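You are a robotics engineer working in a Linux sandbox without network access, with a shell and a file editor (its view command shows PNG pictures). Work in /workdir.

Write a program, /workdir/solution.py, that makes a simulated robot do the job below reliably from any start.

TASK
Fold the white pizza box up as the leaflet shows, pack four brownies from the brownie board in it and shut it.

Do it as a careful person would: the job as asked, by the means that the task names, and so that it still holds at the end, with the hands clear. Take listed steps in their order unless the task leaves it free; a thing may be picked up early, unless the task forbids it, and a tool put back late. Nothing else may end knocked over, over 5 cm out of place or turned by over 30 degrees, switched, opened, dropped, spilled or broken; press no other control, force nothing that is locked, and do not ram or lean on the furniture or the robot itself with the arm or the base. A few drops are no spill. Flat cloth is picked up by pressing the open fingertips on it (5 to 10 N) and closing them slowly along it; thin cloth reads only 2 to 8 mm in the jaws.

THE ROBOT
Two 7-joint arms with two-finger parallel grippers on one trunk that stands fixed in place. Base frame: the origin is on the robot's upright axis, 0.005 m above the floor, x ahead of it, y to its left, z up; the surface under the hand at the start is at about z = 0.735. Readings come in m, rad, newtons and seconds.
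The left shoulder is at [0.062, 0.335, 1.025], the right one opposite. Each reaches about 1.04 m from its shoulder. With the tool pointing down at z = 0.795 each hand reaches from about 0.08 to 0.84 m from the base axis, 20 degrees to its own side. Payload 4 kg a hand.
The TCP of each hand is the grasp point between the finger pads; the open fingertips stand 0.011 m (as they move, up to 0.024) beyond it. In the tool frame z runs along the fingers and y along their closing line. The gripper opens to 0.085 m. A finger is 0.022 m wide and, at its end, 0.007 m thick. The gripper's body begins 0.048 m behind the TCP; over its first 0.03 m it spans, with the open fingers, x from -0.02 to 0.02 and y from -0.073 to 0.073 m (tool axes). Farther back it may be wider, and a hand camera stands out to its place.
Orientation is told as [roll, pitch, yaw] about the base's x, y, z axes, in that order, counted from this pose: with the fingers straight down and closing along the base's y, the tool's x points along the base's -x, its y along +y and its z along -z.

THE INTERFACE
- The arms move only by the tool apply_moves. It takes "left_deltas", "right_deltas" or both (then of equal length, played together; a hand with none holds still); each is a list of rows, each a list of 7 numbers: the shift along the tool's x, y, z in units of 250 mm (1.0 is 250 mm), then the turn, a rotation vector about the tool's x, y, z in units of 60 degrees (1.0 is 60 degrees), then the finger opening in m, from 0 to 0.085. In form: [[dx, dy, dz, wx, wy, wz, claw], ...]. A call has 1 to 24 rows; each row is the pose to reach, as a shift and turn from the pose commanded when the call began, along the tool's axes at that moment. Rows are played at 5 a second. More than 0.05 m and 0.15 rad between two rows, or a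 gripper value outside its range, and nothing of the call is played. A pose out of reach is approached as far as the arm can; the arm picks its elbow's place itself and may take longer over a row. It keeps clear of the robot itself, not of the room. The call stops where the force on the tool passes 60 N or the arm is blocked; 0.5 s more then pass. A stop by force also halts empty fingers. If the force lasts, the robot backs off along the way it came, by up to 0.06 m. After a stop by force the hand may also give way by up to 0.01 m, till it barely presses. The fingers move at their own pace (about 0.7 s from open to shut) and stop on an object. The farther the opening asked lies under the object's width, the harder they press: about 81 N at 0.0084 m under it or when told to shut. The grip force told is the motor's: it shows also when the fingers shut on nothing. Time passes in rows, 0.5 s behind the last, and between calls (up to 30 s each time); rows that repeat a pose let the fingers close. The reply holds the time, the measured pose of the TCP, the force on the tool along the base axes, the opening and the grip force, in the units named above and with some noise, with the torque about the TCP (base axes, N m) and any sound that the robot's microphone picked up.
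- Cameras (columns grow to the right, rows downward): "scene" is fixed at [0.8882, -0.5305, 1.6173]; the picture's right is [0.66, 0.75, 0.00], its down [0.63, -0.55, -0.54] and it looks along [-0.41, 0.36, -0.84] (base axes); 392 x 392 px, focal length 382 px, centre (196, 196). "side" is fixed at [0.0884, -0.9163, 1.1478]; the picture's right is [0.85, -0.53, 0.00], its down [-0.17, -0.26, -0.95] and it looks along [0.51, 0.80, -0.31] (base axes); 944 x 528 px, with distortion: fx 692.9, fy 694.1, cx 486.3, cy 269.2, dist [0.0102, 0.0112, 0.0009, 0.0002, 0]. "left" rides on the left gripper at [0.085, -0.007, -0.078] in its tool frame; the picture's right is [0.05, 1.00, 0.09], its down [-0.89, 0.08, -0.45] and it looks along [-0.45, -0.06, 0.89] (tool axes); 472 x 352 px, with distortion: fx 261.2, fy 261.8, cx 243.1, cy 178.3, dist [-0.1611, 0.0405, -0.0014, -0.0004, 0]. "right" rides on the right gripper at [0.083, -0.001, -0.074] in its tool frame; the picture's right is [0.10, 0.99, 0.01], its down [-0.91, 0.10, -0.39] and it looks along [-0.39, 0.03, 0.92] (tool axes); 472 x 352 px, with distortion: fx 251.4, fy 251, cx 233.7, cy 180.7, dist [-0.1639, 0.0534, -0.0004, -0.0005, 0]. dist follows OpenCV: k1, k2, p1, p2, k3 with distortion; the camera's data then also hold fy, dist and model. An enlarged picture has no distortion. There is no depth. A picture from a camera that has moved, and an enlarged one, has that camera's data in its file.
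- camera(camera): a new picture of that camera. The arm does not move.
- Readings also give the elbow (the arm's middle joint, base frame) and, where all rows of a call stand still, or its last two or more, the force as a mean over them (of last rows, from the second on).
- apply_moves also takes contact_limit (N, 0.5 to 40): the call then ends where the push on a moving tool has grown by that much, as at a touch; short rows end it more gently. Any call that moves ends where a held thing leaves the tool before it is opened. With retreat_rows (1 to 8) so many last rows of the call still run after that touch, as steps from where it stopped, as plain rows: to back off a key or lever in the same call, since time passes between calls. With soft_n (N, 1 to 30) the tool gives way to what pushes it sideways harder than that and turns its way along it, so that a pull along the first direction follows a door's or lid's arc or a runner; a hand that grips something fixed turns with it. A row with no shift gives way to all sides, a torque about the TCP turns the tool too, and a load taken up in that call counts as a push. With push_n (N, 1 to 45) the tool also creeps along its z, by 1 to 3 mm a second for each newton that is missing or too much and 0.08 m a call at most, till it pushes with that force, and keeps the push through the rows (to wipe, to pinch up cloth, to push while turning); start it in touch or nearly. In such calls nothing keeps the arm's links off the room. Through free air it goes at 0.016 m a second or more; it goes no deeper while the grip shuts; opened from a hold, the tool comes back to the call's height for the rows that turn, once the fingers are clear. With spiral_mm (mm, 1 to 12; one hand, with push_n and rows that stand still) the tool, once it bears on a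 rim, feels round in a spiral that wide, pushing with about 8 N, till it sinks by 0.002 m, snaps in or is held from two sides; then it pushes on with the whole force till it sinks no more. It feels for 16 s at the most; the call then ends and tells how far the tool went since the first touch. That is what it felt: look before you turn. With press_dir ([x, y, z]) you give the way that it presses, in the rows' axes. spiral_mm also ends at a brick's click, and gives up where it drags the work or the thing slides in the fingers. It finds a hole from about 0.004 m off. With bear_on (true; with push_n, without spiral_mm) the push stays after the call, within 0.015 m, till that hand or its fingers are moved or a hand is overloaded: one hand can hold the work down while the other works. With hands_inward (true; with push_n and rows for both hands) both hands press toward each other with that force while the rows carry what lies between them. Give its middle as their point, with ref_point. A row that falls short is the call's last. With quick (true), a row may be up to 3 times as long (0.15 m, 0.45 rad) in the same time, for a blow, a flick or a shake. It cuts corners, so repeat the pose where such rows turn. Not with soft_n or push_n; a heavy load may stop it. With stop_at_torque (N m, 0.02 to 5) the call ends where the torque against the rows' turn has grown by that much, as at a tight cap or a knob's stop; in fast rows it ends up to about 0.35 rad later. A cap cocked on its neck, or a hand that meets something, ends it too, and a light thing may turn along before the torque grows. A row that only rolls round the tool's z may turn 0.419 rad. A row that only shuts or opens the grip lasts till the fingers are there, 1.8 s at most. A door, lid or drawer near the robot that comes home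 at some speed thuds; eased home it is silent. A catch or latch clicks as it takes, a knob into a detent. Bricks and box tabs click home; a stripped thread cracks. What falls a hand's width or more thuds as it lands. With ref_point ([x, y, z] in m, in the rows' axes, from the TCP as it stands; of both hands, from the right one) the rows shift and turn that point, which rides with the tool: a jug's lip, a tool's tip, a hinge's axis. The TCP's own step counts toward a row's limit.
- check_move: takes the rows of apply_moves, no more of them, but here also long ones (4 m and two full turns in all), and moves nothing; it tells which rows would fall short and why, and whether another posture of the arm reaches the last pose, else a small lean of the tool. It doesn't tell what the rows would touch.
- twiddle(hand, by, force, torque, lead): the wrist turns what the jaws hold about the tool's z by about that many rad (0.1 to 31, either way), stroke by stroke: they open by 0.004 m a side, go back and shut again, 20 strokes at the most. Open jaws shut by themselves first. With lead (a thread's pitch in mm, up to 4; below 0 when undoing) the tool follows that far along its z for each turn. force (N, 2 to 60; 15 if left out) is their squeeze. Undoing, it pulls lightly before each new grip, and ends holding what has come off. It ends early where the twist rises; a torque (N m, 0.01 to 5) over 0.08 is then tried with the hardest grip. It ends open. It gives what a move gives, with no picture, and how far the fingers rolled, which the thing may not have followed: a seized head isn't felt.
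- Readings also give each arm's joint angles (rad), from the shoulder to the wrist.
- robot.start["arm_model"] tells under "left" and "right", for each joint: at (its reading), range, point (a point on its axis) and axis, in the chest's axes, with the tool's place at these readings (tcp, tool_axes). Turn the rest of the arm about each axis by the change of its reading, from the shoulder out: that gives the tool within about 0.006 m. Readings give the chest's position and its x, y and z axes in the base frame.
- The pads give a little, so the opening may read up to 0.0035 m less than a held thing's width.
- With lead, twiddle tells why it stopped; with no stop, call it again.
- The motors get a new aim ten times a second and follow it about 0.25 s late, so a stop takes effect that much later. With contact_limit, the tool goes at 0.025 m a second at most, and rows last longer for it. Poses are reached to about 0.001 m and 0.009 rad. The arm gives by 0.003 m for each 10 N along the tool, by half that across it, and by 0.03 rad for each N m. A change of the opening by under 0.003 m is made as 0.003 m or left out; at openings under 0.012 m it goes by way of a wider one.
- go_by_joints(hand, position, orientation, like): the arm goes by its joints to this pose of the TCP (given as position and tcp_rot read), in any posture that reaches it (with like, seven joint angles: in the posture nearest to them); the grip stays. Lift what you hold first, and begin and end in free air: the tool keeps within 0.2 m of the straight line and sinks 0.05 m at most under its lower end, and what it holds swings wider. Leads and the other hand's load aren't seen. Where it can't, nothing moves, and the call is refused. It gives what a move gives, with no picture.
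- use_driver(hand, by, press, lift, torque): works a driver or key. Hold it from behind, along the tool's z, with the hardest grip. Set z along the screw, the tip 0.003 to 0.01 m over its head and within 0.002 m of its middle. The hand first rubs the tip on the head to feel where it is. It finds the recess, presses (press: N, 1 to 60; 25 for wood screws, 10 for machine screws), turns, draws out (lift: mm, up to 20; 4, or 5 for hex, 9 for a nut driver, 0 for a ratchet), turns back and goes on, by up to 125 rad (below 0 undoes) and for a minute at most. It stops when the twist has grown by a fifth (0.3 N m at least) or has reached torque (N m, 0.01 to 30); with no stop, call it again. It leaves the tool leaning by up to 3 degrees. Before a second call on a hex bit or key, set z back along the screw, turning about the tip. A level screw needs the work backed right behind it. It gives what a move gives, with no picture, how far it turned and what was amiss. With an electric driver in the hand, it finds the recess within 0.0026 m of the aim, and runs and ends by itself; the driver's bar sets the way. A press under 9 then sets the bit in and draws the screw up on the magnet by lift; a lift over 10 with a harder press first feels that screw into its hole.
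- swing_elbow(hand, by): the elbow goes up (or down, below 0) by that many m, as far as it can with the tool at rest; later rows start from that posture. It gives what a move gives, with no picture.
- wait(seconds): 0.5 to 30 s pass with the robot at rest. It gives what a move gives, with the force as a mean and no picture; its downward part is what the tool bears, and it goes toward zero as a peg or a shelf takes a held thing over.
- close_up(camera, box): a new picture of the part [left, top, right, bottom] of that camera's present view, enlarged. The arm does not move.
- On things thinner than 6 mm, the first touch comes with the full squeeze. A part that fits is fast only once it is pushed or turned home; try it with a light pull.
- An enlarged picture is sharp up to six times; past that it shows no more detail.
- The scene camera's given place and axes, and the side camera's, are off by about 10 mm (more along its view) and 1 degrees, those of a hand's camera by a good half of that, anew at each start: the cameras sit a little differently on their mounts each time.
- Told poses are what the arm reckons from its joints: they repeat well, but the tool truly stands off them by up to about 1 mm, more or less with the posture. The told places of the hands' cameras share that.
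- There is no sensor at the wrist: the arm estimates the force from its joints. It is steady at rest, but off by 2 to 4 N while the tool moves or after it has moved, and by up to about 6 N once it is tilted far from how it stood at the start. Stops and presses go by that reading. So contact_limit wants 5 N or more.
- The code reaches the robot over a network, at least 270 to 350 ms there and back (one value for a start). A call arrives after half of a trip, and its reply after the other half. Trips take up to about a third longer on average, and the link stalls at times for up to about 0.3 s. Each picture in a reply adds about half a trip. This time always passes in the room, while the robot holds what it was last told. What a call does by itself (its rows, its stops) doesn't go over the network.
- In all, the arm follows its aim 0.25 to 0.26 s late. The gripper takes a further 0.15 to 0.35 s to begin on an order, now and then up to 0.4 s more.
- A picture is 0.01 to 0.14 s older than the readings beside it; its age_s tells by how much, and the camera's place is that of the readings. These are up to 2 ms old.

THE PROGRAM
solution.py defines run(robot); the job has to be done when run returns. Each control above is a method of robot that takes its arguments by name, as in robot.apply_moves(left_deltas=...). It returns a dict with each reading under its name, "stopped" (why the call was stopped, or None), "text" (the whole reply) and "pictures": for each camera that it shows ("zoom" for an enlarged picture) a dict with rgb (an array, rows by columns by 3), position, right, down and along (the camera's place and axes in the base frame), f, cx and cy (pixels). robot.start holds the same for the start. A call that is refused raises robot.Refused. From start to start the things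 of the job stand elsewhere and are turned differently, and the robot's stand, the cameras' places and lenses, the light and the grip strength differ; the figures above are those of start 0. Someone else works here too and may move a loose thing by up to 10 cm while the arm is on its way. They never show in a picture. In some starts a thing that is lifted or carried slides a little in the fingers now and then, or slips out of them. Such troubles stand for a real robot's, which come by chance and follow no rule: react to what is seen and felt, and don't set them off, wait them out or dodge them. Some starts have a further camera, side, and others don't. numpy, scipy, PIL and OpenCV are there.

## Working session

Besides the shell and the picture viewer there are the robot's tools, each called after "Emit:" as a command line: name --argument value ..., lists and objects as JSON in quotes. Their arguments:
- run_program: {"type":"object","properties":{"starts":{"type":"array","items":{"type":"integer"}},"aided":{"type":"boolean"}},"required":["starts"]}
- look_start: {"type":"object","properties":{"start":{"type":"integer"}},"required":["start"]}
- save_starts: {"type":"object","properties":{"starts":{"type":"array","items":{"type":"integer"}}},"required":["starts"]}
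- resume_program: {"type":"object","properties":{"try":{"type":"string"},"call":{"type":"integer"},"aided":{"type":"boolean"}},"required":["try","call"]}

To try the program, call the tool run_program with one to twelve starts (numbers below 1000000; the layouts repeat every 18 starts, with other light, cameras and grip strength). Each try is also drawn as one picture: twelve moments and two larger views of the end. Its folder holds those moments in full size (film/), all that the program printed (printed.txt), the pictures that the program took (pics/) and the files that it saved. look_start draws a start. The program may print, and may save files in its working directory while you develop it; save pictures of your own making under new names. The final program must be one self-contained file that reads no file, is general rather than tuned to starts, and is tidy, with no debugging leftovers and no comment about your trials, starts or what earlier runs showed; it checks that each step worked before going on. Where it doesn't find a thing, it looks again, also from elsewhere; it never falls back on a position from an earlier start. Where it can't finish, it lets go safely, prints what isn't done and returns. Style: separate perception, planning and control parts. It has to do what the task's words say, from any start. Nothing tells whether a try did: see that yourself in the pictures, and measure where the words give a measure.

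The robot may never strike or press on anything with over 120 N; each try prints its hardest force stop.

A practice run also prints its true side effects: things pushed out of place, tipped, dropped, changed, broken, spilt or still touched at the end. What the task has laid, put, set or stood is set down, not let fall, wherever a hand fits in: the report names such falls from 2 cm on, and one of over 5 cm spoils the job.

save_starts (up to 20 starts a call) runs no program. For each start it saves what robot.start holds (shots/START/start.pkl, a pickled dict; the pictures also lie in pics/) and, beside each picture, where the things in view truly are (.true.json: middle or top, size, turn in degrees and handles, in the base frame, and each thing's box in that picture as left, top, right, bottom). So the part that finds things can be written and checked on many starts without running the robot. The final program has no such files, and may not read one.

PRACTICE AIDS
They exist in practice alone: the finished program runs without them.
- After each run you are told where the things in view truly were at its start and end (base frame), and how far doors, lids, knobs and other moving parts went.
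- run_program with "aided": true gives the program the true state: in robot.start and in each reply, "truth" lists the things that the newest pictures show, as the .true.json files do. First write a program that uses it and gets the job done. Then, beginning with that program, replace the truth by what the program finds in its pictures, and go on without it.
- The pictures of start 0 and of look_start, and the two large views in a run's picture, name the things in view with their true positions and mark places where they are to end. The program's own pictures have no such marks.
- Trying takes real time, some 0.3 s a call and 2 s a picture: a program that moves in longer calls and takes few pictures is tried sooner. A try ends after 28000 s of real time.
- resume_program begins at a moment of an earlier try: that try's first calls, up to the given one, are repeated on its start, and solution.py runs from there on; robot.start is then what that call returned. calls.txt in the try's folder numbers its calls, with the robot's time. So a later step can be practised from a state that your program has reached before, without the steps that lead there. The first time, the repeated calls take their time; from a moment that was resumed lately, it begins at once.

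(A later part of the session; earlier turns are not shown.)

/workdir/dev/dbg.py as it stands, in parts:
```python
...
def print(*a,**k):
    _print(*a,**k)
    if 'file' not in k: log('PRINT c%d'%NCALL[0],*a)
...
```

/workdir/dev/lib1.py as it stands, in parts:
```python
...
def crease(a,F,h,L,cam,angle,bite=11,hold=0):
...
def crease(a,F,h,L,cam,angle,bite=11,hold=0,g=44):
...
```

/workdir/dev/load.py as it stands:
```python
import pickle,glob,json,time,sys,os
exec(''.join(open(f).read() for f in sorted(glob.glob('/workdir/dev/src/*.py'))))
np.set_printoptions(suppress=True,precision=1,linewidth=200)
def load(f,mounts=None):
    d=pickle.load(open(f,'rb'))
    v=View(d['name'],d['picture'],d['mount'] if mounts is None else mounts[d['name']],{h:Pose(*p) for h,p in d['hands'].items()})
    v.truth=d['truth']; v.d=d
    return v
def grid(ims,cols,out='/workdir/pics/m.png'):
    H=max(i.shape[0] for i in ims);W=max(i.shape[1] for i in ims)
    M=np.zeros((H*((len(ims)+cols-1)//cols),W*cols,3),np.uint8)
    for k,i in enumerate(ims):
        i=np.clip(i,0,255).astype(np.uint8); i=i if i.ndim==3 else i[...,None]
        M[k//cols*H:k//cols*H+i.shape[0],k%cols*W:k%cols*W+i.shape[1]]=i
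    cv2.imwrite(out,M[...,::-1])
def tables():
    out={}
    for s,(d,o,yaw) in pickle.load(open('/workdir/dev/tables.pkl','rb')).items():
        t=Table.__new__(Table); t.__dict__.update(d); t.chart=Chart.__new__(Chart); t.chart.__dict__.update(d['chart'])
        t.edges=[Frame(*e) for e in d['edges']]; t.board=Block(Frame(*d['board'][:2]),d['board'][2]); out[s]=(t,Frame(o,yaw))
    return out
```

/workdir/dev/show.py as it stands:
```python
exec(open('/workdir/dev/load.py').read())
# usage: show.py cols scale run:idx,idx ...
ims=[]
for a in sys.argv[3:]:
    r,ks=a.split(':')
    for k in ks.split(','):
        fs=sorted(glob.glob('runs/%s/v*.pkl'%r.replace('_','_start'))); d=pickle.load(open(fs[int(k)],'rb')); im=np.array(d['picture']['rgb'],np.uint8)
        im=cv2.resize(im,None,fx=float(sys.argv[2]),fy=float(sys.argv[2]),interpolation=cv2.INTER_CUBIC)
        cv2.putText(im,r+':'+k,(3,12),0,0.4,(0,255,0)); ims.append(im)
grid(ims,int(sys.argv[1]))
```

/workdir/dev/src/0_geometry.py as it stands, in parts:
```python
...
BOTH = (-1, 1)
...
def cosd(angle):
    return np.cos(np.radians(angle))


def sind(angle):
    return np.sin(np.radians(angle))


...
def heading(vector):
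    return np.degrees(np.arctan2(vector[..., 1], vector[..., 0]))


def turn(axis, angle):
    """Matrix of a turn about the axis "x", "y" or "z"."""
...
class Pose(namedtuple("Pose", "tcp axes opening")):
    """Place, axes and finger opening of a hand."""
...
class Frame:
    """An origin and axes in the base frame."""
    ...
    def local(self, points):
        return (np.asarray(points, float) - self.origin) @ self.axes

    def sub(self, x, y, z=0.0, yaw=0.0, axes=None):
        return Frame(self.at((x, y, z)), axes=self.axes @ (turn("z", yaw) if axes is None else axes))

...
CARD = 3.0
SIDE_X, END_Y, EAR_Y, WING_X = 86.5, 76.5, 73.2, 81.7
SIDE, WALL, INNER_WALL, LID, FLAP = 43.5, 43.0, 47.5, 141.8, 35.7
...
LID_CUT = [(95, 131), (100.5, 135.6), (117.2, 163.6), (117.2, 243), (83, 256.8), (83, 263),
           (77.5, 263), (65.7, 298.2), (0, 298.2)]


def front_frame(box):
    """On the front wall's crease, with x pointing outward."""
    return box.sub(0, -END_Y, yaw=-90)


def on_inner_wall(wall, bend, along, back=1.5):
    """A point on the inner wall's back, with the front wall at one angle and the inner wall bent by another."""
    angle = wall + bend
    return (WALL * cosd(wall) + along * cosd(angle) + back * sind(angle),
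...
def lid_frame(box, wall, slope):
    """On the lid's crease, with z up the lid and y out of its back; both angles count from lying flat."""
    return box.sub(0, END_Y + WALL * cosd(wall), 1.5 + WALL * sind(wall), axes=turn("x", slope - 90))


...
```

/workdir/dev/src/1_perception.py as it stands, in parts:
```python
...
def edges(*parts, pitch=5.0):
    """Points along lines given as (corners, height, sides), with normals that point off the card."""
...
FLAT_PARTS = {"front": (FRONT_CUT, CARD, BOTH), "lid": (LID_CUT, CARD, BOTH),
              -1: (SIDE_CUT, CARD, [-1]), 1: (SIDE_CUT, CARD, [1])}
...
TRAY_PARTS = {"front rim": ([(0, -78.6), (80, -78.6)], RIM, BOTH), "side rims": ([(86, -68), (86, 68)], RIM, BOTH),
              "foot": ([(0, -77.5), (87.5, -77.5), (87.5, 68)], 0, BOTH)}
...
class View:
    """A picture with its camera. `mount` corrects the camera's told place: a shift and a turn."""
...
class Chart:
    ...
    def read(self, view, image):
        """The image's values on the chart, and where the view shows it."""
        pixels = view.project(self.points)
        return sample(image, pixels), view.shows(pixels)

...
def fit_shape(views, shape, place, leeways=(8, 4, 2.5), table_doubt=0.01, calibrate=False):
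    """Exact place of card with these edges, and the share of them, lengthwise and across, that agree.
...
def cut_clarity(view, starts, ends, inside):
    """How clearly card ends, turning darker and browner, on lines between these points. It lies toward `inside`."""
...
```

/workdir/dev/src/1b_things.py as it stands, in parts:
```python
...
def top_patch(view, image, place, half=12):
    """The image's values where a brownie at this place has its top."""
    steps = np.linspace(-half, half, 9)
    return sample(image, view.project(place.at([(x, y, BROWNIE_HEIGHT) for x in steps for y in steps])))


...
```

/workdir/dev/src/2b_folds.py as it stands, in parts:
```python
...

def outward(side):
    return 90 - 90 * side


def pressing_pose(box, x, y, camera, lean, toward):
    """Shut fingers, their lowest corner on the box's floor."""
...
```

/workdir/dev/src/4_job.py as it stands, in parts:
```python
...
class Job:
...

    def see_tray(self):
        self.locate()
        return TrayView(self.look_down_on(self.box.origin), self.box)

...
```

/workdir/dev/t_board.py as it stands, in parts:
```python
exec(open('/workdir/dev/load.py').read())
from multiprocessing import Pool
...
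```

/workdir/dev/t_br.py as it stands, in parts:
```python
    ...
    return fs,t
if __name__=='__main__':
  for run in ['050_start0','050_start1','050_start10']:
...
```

View /workdir/pics/m.png

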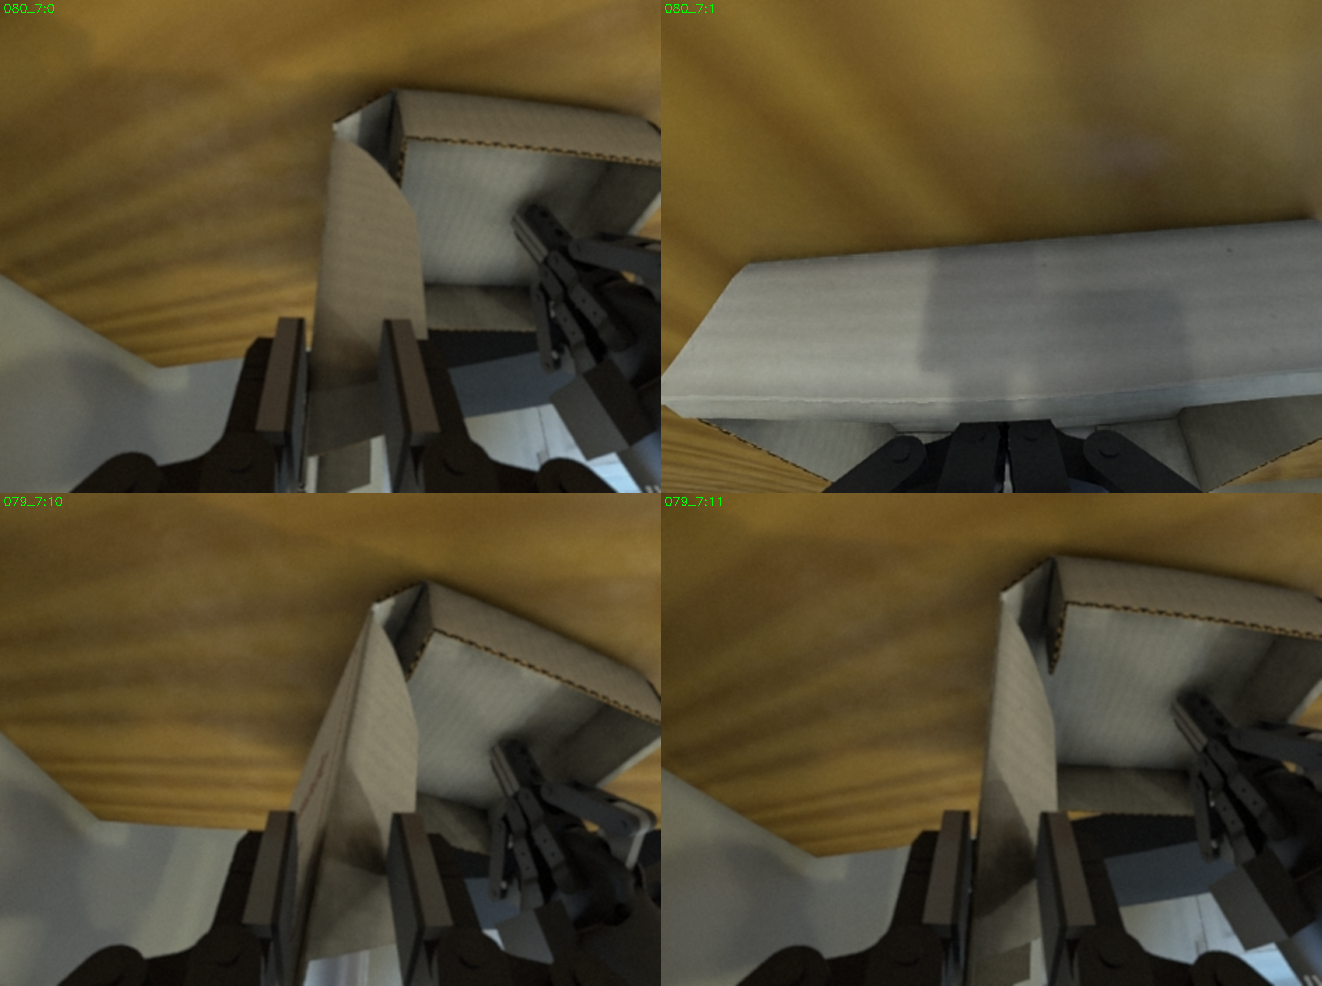

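```bash
cd /workdir && cat > dev/t_lid.py <<'EOF'
exec(open('/workdir/dev/load.py').read())
def tang(vs):
    d={}
    for v in vs:
        for t in v.truth:
            k=''.join(w[0] for w in t['name'][16:].split()).upper()
            if 'now' in t: d[k]=t['now']; d[k+'c']=np.array(t['centre'])*1000
    return d
def lid_samples(pattern):
    for run in sorted(glob.glob(pattern)):
        fs=sorted(glob.glob(run+'/v*.pkl')); last={}
        for a,b in zip(fs,fs[1:]):
            d=pickle.load(open(a,'rb'))
            if 'marks' not in d or 'lid' in d['marks'] or d['name']!='left' or 'locate' not in d['who'][:2]: continue
            vs=[load(a),load(b)]; allm={**FLAT_PARTS,**TRAY_PARTS}
            box,ag=fit_shape(vs,edges(*[allm[x] for x in d['marks']]),Frame(*d['box']),(12,6,3))
            t=tang(vs); last.update(t)
            if ag>0.55: yield run[-10:].replace('start','').split('/')[-1]+':'+str(int(a[-7:-4])),vs,box,dict(last),d['who']
if __name__=='__main__':
    out=[]
    for name,vs,box,t,who in lid_samples('runs/0[56]*'):
        if 'see_tray' in who: continue
        out.append((name,[v.d for v in vs],(box.origin,box.yaw),t))
        s=''
        if 'Lc' in t and 'LFc' in t and abs(t['LF'])<5:
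            a,b=box.local(t['Lc']),box.local(t['LFc']); sl=heading((b-a)[1:]); c=a[1:]-LID/2*np.array([cosd(sl),sind(sl)])
            s='slope %.0f wall %.0f r%.1f'%(sl,heading(c-(END_Y,1.5)),np.linalg.norm(c-(END_Y,1.5)))
        print(name,{k:round(t[k]) for k in ('BW','L','LF','LLW','RLW') if k in t},s)
    pickle.dump(out,open('/tmp/lid.pkl','wb'))
EOF
python3 dev/t_lid.py | tr -d "'" | head -70
```

```text
059_0:44 {BW: 36, L: 35, LF: 9, LLW: 0, RLW: 0} 
059_0:48 {BW: 37, L: 41, LF: 7, LLW: 93, RLW: 0} 
059_0:52 {BW: 37, L: 39, LF: 6, LLW: 93, RLW: 93} 
059_0:56 {BW: 37, L: 40, LF: 48, LLW: 93, RLW: 93} 
059_0:58 {BW: 37, L: 40, LF: 48, LLW: 93, RLW: 93} 
059_0:61 {BW: 37, L: 40, LF: 48, LLW: 93, RLW: 93} 
059_0:67 {BW: 37, L: 40, LF: 48, LLW: 93, RLW: 93} 
059_0:73 {BW: 37, L: 40, LF: 48, LLW: 93, RLW: 93} 
059_0:79 {BW: 37, L: 40, LF: 48, LLW: 93, RLW: 93} 
059_0:82 {BW: 37, L: 40, LF: 48, LLW: 93, RLW: 93} 
059_0:85 {BW: 37, L: 40, LF: 48, LLW: 93, RLW: 93} 
059_0:88 {BW: 37, L: 40, LF: 48, LLW: 93, RLW: 93} 
059_0:91 {BW: 37, L: 40, LF: 48, LLW: 93, RLW: 93} 
059_0:94 {BW: 37, L: 40, LF: 48, LLW: 93, RLW: 93} 
059_1:50 {L: 36, LF: 0, LLW: 0, RLW: 0} slope 71 wall 38 r43.1
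059_1:54 {L: 42, LF: -1, LLW: 86, RLW: 0} slope 77 wall 37 r43.3
059_1:58 {L: 42, LF: -1, LLW: 86, RLW: 81} slope 78 wall 38 r42.6
059_1:62 {L: 41, LF: 49, LLW: 86, RLW: 81} 
059_1:64 {L: 41, LF: 49, LLW: 86, RLW: 81} 
059_1:70 {L: 41, LF: 49, LLW: 86, RLW: 81} 
059_1:76 {L: 41, LF: 49, LLW: 86, RLW: 81} 
059_1:82 {L: 41, LF: 49, LLW: 86, RLW: 81} 
059_1:88 {L: 40, LF: 49, LLW: 86, RLW: 81} 
059_1:94 {L: 40, LF: 49, LLW: 86, RLW: 81} 
059_1:100 {L: 40, LF: 49, LLW: 86, RLW: 81} 
059_1:106 {L: 40, LF: 49, LLW: 86, RLW: 81} 
059_1:112 {L: 40, LF: 49, LLW: 86, RLW: 81} 
059_1:118 {L: 40, LF: 49, LLW: 86, RLW: 81} 
059_4:44 {L: 38, LF: -1, LLW: 0, RLW: 0} slope 73 wall 37 r43.8
059_4:48 {L: 41, LF: -1, LLW: 92, RLW: 0} slope 77 wall 36 r43.5
059_4:52 {L: 42, LF: 1, LLW: 92, RLW: 92} slope 79 wall 37 r43.9
059_4:56 {L: 40, LF: 50, LLW: 92, RLW: 92} 
059_4:58 {L: 40, LF: 50, LLW: 92, RLW: 92} 
059_4:62 {L: 40, LF: 50, LLW: 92, RLW: 92} 
059_4:68 {L: 40, LF: 50, LLW: 92, RLW: 92} 
059_4:74 {L: 40, LF: 50, LLW: 92, RLW: 92} 
059_4:77 {L: 40, LF: 50, LLW: 92, RLW: 92} 
059_4:80 {L: 40, LF: 50, LLW: 92, RLW: 92} 
059_4:86 {L: 40, LF: 50, LLW: 92, RLW: 92} 
059_4:90 {L: 40, LF: 50, LLW: 92, RLW: 92} 
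059_4:94 {L: 40, LF: 50, LLW: 92, RLW: 92} 
059_4:101 {L: 40, LF: 50, LLW: 92, RLW: 92} 
066_0:46 {BW: 37, L: 36, LF: 8, LLW: 0, RLW: 0} 
066_0:50 {BW: 37, L: 40, LF: 8, LLW: 92, RLW: 0} 
066_0:54 {BW: 38, L: 41, LF: 7, LLW: 92, RLW: 92} 
066_0:58 {BW: 38, L: 40, LF: 49, LLW: 91, RLW: 92} 
066_0:91 {BW: 87, L: 94, LF: 85, LLW: 91, RLW: 89} 
66_11:52 {L: 37, LF: 6, LLW: 0, RLW: 0} 
66_11:56 {L: 42, LF: 5, LLW: 90, RLW: 0} slope 80 wall 35 r44.5
66_11:60 {L: 41, LF: 4, LLW: 90, RLW: 89} slope 78 wall 35 r44.4
66_11:64 {L: 40, LF: 50, LLW: 90, RLW: 89} 
66_12:46 {L: 38, LF: 8, LLW: 0, RLW: 0} 
66_12:50 {L: 41, LF: 7, LLW: 91, RLW: 0} 
66_12:54 {L: 40, LF: 7, LLW: 91, RLW: 96} 
66_12:58 {L: 40, LF: 49, LLW: 91, RLW: 96} 
066_7:46 {L: 36, LF: -1, LLW: 0, RLW: 0} slope 71 wall 37 r42.9
066_7:50 {L: 42, LF: -1, LLW: 92, RLW: 0} slope 77 wall 37 r43.1
066_7:54 {L: 42, LF: 1, LLW: 92, RLW: 68} slope 79 wall 37 r44.5
066_7:58 {L: 40, LF: 50, LLW: 92, RLW: 68} 
066_7:96 {L: 44, LF: 62, LLW: 92, RLW: 28} 
066_7:98 {L: 44, LF: 62, LLW: 92, RLW: 28} 
066_7:100 {L: 44, LF: 66, LLW: 92, RLW: 28} 
066_8:46 {L: 35, LF: 5, LLW: 0, RLW: 0} slope 73 wall 36 r44.0
066_8:50 {L: 40, LF: 4, LLW: 91, RLW: 0} slope 79 wall 37 r44.3
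066_8:54 {L: 41, LF: 2, LLW: 91, RLW: 92} slope 80 wall 36 r45.1
066_8:58 {L: 40, LF: 49, LLW: 91, RLW: 92} 
066_8:91 {BW: 87, L: 94, LF: 86, LLW: 91, RLW: 91} 
066_9:46 {L: 32, LF: 57, LLW: 0} 
066_9:50 {L: 33, LF: 64, LLW: 0} 
066_9:54 {L: 26, LF: 70, LLW: 0} 
```

```bash
cd /workdir && cat >> dev/src/1_perception.py <<'EOF'


def fold_clarity(views, crease, outline, angles):
    """How clearly a flap's cut edges show at each of these angles. The flat flap lies along the crease's x."""
    angles = np.asarray(angles, float)[:, None]
    along, normal = (cosd(a) * crease.axes[:, 0] + sind(a) * crease.axes[:, 2] for a in (angles, angles + 90))
    clarity = 0
    for view in views:
        face = crease.origin + normal * CARD / 2 * np.sign(normal @ (view.eye - crease.origin))[:, None]
        corners = [face + x * along + y * crease.axes[:, 1] for x, y in outline]
        clarity += sum(cut_clarity(view, a, b, np.mean(corners, axis=0)) for a, b in zip(corners, corners[1:]))
    return clarity


Lid = namedtuple("Lid", "wall slope flap wings")


def lid_angles(views, box):
    """The angles of the open lid and its three flaps at which their cut edges show best."""
    angles = np.arange(-6, 115, 2)

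    def best_at(wall, slope):
        lid = lid_frame(box, wall, slope).sub(0, 0, axes=turn("x", 90))
        flaps = [(lid.sub(0, LID, yaw=90), FLAP_OUTLINE)]
        flaps += [(lid.sub(side * WING_X, 0, yaw=outward(side)), WING_OUTLINE * (1, side)) for side in BOTH]
        clarity = np.array([fold_clarity(views, *flap, angles) for flap in flaps])
        flap, *wings = angles[clarity.argmax(axis=1)]
        return clarity.max(axis=1).sum(), Lid(wall, slope, flap, dict(zip(BOTH, wings)))

    places = [(slope / 9, slope) for slope in range(50)] + list(itertools.product((31, 34, 37, 40), range(64, 88)))
    return max((best_at(*place) for place in places), key=lambda found: found[0])[1]
EOF
python3 - <<'EOF'
import re
p='/workdir/dev/src/0_geometry.py'; s=open(p).read()
s=s.replace('''           (77.5, 263), (65.7, 298.2), (0, 298.2)]

''','''           (77.5, 263), (65.7, 298.2), (0, 298.2)]

# Cut edges of the lid's flaps, out from their creases and along them.
WING_OUTLINE = np.array([(18.8, 16.1), (35.5, 44.1), (35.5, 123.5), (1.3, 137.3)])
FLAP_OUTLINE = np.array([(1.7, -77.5), (36.9, -65.7), (36.9, 0), (36.9, 65.7), (1.7, 77.5)])


def outward(side):
    return 90 - 90 * side

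''')
open(p,'w').write(s)
p='/workdir/dev/src/2b_folds.py'; s=open(p).read()
s=s.replace('''def outward(side):
    return 90 - 90 * side


''','')
open(p,'w').write(s)
EOF
cat > /tmp/tl.py <<'EOF'
exec(open('/workdir/dev/load.py').read())
seen=set()
for name,ds,b,t in pickle.load(open('/tmp/lid.pkl','rb')):
    key=(name.split(':')[0],)+tuple(round(t.get(k,0)/6) for k in ('LF','LLW','RLW'))
    if key in seen or t.get('BW',0)>80: continue
    seen.add(key)
    vs=[View(d['name'],d['picture'],d['mount'],{h:Pose(*p) for h,p in d['hands'].items()}) for d in ds]
    t0=time.time(); l=lid_angles(vs,Frame(*b))
    print(name,'wall %d  L %d/%d  flap %d/%d  wings %d/%d %d/%d'%(l.wall,l.slope-l.wall,t['L'],l.flap,t['LF'],l.wings[-1],t['LLW'],l.wings[1],t.get('RLW',0)),'%.1fs'%(time.time()-t0))
EOF
python3 /tmp/tl.py
```

```text
059_0:44 wall 37  L 34/35  flap 10/8  wings 2/0 2/0 1.3s
059_0:48 wall 37  L 41/40  flap 6/7  wings 90/92 0/0 1.3s
059_0:52 wall 40  L 35/39  flap 10/6  wings 90/92 92/93 1.3s
059_0:56 wall 37  L 35/40  flap 50/48  wings 92/92 92/93 1.3s
059_1:50 wall 34  L 38/36  flap 0/0  wings 2/0 2/0 1.3s
059_1:54 wall 34  L 44/42  flap 0/-1  wings 84/85 2/0 1.3s
059_1:58 wall 37  L 41/42  flap 0/-1  wings 84/85 82/81 1.4s
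059_1:62 wall 31  L 43/40  flap 46/48  wings 84/85 80/81 1.3s
059_4:44 wall 37  L 36/37  flap 0/0  wings 0/0 0/0 1.3s
059_4:48 wall 34  L 43/41  flap 0/-1  wings 88/91 4/0 1.3s
059_4:52 wall 34  L 45/42  flap -2/0  wings 90/91 88/91 1.3s
059_4:56 wall 31  L 41/40  flap 50/49  wings 88/91 88/91 1.3s
066_0:46 wall 37  L 35/35  flap 8/8  wings 2/0 2/0 1.3s
066_0:50 wall 37  L 40/40  flap 10/7  wings 88/91 2/0 1.3s
066_0:54 wall 40  L 38/41  flap 8/7  wings 90/91 92/91 1.3s
066_0:58 wall 31  L 35/40  flap 44/48  wings 92/91 92/91 1.3s
66_11:52 wall 37  L 34/36  flap 8/5  wings 2/0 2/0 1.3s
66_11:56 wall 40  L 38/42  flap 4/4  wings 90/90 -2/0 1.3s
66_11:60 wall 40  L 36/41  flap 6/3  wings 90/90 88/89 1.3s
66_11:64 wall 34  L 38/39  flap 36/49  wings 88/90 88/89 1.3s
66_12:46 wall 34  L 39/37  flap 8/8  wings 2/0 2/0 1.3s
66_12:50 wall 37  L 40/41  flap 8/7  wings 90/90 0/0 1.4s
66_12:54 wall 37  L 38/40  flap 10/6  wings 90/90 94/95 1.4s
66_12:58 wall 40  L 30/40  flap 58/48  wings 92/90 96/95 1.4s
066_7:46 wall 37  L 34/36  flap 0/0  wings 2/0 0/0 1.3s
066_7:50 wall 37  L 40/41  flap -2/-1  wings 90/92 0/0 1.3s
066_7:54 wall 37  L 41/42  flap 0/1  wings 90/92 66/67 1.4s
066_7:58 wall 34  L 38/39  flap 34/49  wings 90/92 66/67 1.4s
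066_7:96 wall 34  L 52/44  flap 26/62  wings 66/92 56/27 1.4s
066_7:100 wall 37  L 50/44  flap 20/65  wings 66/91 56/27 1.4s
066_8:46 wall 37  L 34/34  flap 8/4  wings 4/0 2/0 1.4s
066_8:50 wall 40  L 37/40  flap 6/3  wings 90/90 0/0 1.4s
066_8:54 wall 37  L 41/40  flap 4/2  wings 88/90 90/92 1.4s
066_8:58 wall 34  L 38/40  flap 52/49  wings 88/90 90/92 1.3s
066_9:46 wall 3  L 26/32  flap 62/57  wings 34/0 8/0 1.4s
066_9:50 wall 3  L 27/32  flap 68/64  wings 2/0 6/0 1.4s
066_9:54 wall 2  L 20/25  flap 72/69  wings 2/0 12/0 1.3s
```

```bash
cd /workdir && cat /tmp/code; head -c 2500 runs/077_start1/log.txt; echo; grep -E "close_in|expect_held|PRINT" runs/066_start11/log.txt | head -8 | cut -c1-150;  grep -E "close_in|expect_held|PRINT" runs/066_start12/log.txt | head -12 | cut -c1-150
```

```text
A.move(right=[A.pose('right').shifted(160*UP).opened(85)])
A.look('right')
B=[t for t in brownies() if t['centre'][1]<0]
def near(p):
    A.look('right'); t=min(brownies(),key=lambda t:np.linalg.norm(np.array(t['centre'])*1000-p.origin)); return t
for t,qs in zip(B,PATS):
    size=t['size'][0]*1000
    place=Frame([*np.array(t['centre'][:2])*1000,t['foot_top_z'][0]*1000],wrap(t['yaw'],90)); z0=t['centre'][2]*1000
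    A.travel(right=brownie_pose(place, 60, size + 15)); A.move(12,right=[brownie_pose(place,0,size+15)])
    o=[]
    for k in range(REP):
        A.move(right=[brownie_pose(place,0,size+8)]*4); c=NCALL[0]
        A.move(right=[brownie_pose(place,0,size-q) for q in qs]); a=size-A.pose('right').opening; g=A.grip('right')
        w=size-qs[-1]
        A.move(right=[brownie_pose(place,0,w)]*9); b=size-A.pose('right').opening; f=A.grip('right')
        o.append('%.1f/%.1f'%(b,f)+('(%.0f/%.0f)'%(a,g) if abs(a-b)>.9 or g>f+1.5 else '')+'!'*(NCALL[0]-c-2))
        if k%8==0:
            A.move(10,right=[brownie_pose(place,18,w)]+[brownie_pose(place.sub(0,y,yaw=y),18,w) for y in (20,-20,20,-20,20,0)]*2)
            t=near(place); o.append('[%.0f t%d]'%(t['centre'][2]*1000-z0-18,t['tilt'])); A.move(5,right=[brownie_pose(place,0,w)])
    print(qs,*o)
    A.move(right=[brownie_pose(place,0,size+12)]*2); A.move(right=[brownie_pose(place, 60, size + 15)])
PRINT c79 [1.2] 0.7/0.7 [0 t0] 1.1/0.5 0.7/0.6 0.7/0.6 1.1/0.6 1.1/0.7 0.7/1.0 0.7/0.4 1.1/1.1 [-5 t0] 1.1/0.5 0.7/1.3 0.7/0.1 1.1/0.9 1.1/0.5 0.7/0.8 0.7/0.3 1.1/0.7 [-1 t0] 0.7/1.0 0.7/0.1 1.1/1.3
  ! c112 stopped in row 1 (right hand): the held thing left the tool; the commanded pose is now the measured one 
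PRINT c159 [2.2] 1.8/0.6 [-2 t0] 3.2/0.9(3/3) 1.8/0.9 1.8/0.3 3.2/1.2 1.8/1.4 1.8/0.2 1.4/1.5(10/6)! 1.8/0.7 [-1 t0] 1.8/0.8 1.4/1.2 1.8/1.2 1.4/1.1 1.4/1.2 1.8/1.1 1.4/0.3 1.4/1.0 [-2 t0] 2.2/0.6 1.8/0.1 1.1/0.9
  ! c212 stopped in row 1 (right hand): the held thing left the tool; the commanded pose is now the measured one 
  ! c216 stopped in row 1 (right hand): the held thing left the tool; the commanded pose is now the measured one 
PRINT c240 [3.2] 2.5/1.3 [-2 t0] 2.5/0.9 4.7/1.0 2.9/1.5 2.5/1.3 3.2/1.2 4.0/1.3 3.2/1.3 4.0/1.1 [-1 t0] 2.5/0.9 4.0/1.4 2.5/0.6 4.0/1.5! 2.9/1.3(9/12)! 2.5/1.0 4.7/1.2 4.7/1.6 [-1 t0] 2.2/1.0 3.2/1.0 2.5/1.0
  ! c301 stopped in row 6 (right hand): the held thing left the tool; the commanded pose is now the measured one 
PRINT c320 [1.2, 1.2, 1.2, 1.2, 1.2, 2.9] 2.9/1.6 [-1 t0] 3.2/0.7 2.5/1.1(2/3) 2.9/1.5 3.2/0.8 2.9/0.2 2.9/1.6 3.2/1.1 4.0/1.4 [0 t0] 3.2/0.9 3.2/1.2 3.2/1.4 2.9/1.1 3.2/1.1 3.2/0.8 2.5/0.5! 3.2/1.0 [-2 t0] 1.4/0.1 1.4/0.0 1.4/0.1
END 

PRINT c78 Trying again: a side wall doesn't stand.
c305 t656 v71 close_in (-1,0,14 y0 s45.6/48 t0)(0,0,14 y-1 s46.0/48 t0) d0.06 e(-0.2 -0.1 0.1 0.5) 
PRINT c305 Trying again: the brownie isn't where it was.
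c318 t676 v76 close_in (0,0,14 y0 s45.6/48 t0)(0,0,14 y0 s46.0/48 t0) d0.07 e(-0.2 -0.3 0.1 0.5) 
PRINT c318 Trying again: the brownie isn't where it was.
c331 t698 v81 close_in (0,0,14 y0 s46.0/48 t0)(0,0,14 y0 s46.0/48 t0) d0.05 e(0.2 0.1 0.1 0.4) 
PRINT c331 Trying again: the brownie isn't where it was.
c344 t717 v86 close_in (0,0,14 y1 s46.0/48 t0)(0,0,14 y-1 s46.5/48 t0) d0.25 e(-0.2 -0.1 0.1 0.4) 
c279 t616 v65 close_in (0,-1,13 y-1 s45.1/48 t0)(1,-1,13 y1 s43.3/48 t0) d0.11 e(1.2 -0.7 0.0 0.0) 
PRINT c279 Trying again: the brownie isn't where it was.
c293 t636 v70 close_in (0,-1,13 y0 s45.6/48 t0)(1,-1,13 y0 s43.7/48 t0) d0.13 e(1.2 -0.6 0.0 0.0) 
PRINT c293 Trying again: the brownie isn't where it was.
c307 t657 v75 close_in (0,-1,13 y0 s45.1/48 t0)(1,-1,13 y0 s43.7/48 t0) d0.12 e(0.9 -0.7 0.0 -0.0) 
PRINT c307 Trying again: the brownie isn't where it was.
c321 t677 v80 close_in (0,-1,13 y0 s45.1/48 t0)(1,-1,13 y0 s43.7/48 t0) d0.14 e(1.1 -0.5 0.0 0.0) 
PRINT c321 Trying again: the brownie isn't where it was.
c335 t697 v85 close_in (0,-1,13 y-1 s45.1/48 t0)(1,-2,13 y0 s43.7/48 t0) d0.10 e(1.0 -0.3 0.0 0.0) 
PRINT c335 Trying again: the brownie isn't where it was.
c349 t717 v90 close_in (0,-1,13 y-1 s45.1/48 t0)(1,-1,13 y0 s43.7/48 t0) d0.11 e(1.2 -0.4 0.0 0.0) 
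PRINT c349 Trying again: the brownie isn't where it was.
```

```bash
cd /workdir && python3 dev/show.py 4 0.75 066_11:70,85,86,87 066_12:64 066_7:64,78,85,92 066_0:64,65,66
```

```text
(no output)
```

View /workdir/pics/m.png

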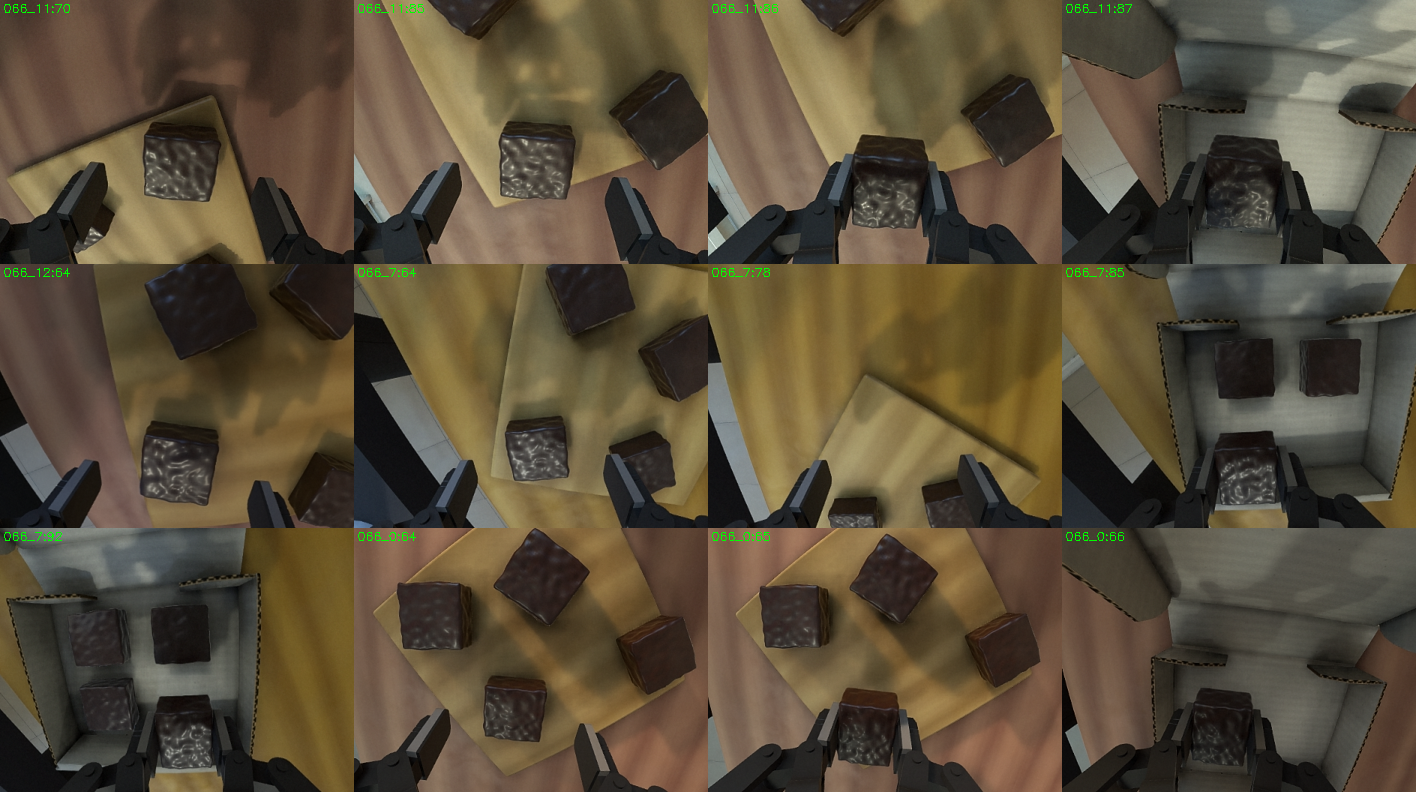

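```bash
cd /workdir && cat > /tmp/tg.py <<'EOF'
exec(open('/workdir/dev/load.py').read())
import collections
res=collections.defaultdict(lambda:[[],[]])
for run in sorted(glob.glob('runs/066*')+glob.glob('runs/059*')):
  for f in sorted(glob.glob(run+'/v*.pkl'))[58:]:
    d=pickle.load(open(f,'rb'))
    if 'close_in' not in d['who'][:2]: continue
    v=load(f); tips=Pose(*d['hands']['right']).tips
    B=[t for t in v.truth if t['name']=='brownie']
    if not B: continue
    t=min(B,key=lambda t:np.linalg.norm(np.array(t['centre'])*1000-tips))
    p=Frame([*np.array(t['centre'][:2])*1000,t['foot_top_z'][0]*1000],t['yaw'])
    if np.linalg.norm((p.origin-tips)[:2])>15: continue
    red=v.rgb[...,0]; med=np.median(red[v.clear>0]); wm=np.median(v.warmth[v.clear>0])
    def m(q):
        r=top_patch(v,red,q,8); w=top_patch(v,v.warmth,q,8); c=top_patch(v,red-0.8*v.rgb[...,2],q,8)
        return [1-np.percentile(r,5)/med, wm-np.median(w), 1-np.percentile(c,60)/np.percentile((red-0.8*v.rgb[...,2])[v.clear>0],60)]
    res[run][0].append(np.min([m(p.sub(11*x,11*y)) for x in BOTH for y in BOTH],axis=0))
    for a in range(0,360,30):
        q=p.sub(34*cosd(a),34*sind(a))
        if min(np.linalg.norm(np.array(o['centre'][:2])*1000-q.origin[:2]) for o in B if o is not t or len(B)==1)>60 or len(B)==1:
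            res[run][1].append(np.min([m(q.sub(11*x,11*y)) for x in BOTH for y in BOTH],axis=0))
np.set_printoptions(precision=2)
for r,(p,n) in res.items(): print(r,len(p),'pos min',np.min(p,axis=0),'neg 80%',np.percentile(n,80,axis=0),'max',np.max(n,axis=0))
EOF
python3 /tmp/tg.py
```

```text
runs/059_start0 3 pos min [0.51 0.12 0.61] neg 80% [ 0.1  -0.03 -0.03] max [0.27 0.06 0.1 ]
runs/059_start1 4 pos min [0.61 0.22 0.72] neg 80% [0.12 0.05 0.01] max [0.48 0.2  0.19]
runs/059_start4 6 pos min [ 0.59 -0.16  0.19] neg 80% [0.24 0.05 0.02] max [0.59 0.08 0.19]
runs/066_start0 4 pos min [0.5  0.11 0.61] neg 80% [ 0.23 -0.04 -0.02] max [0.58 0.06 0.31]
runs/066_start11 15 pos min [0.32 0.21 0.4 ] neg 80% [ 0.54 -0.02  0.01] max [0.64 0.08 0.3 ]
runs/066_start12 15 pos min [0.29 0.26 0.42] neg 80% [-0.08 -0.09 -0.21] max [ 0.32  0.12 -0.12]
runs/066_start7 4 pos min [0.43 0.36 0.62] neg 80% [0.08 0.1  0.03] max [0.34 0.22 0.29]
runs/066_start8 4 pos min [0.55 0.13 0.66] neg 80% [0.18 0.03 0.01] max [0.31 0.06 0.14]
```

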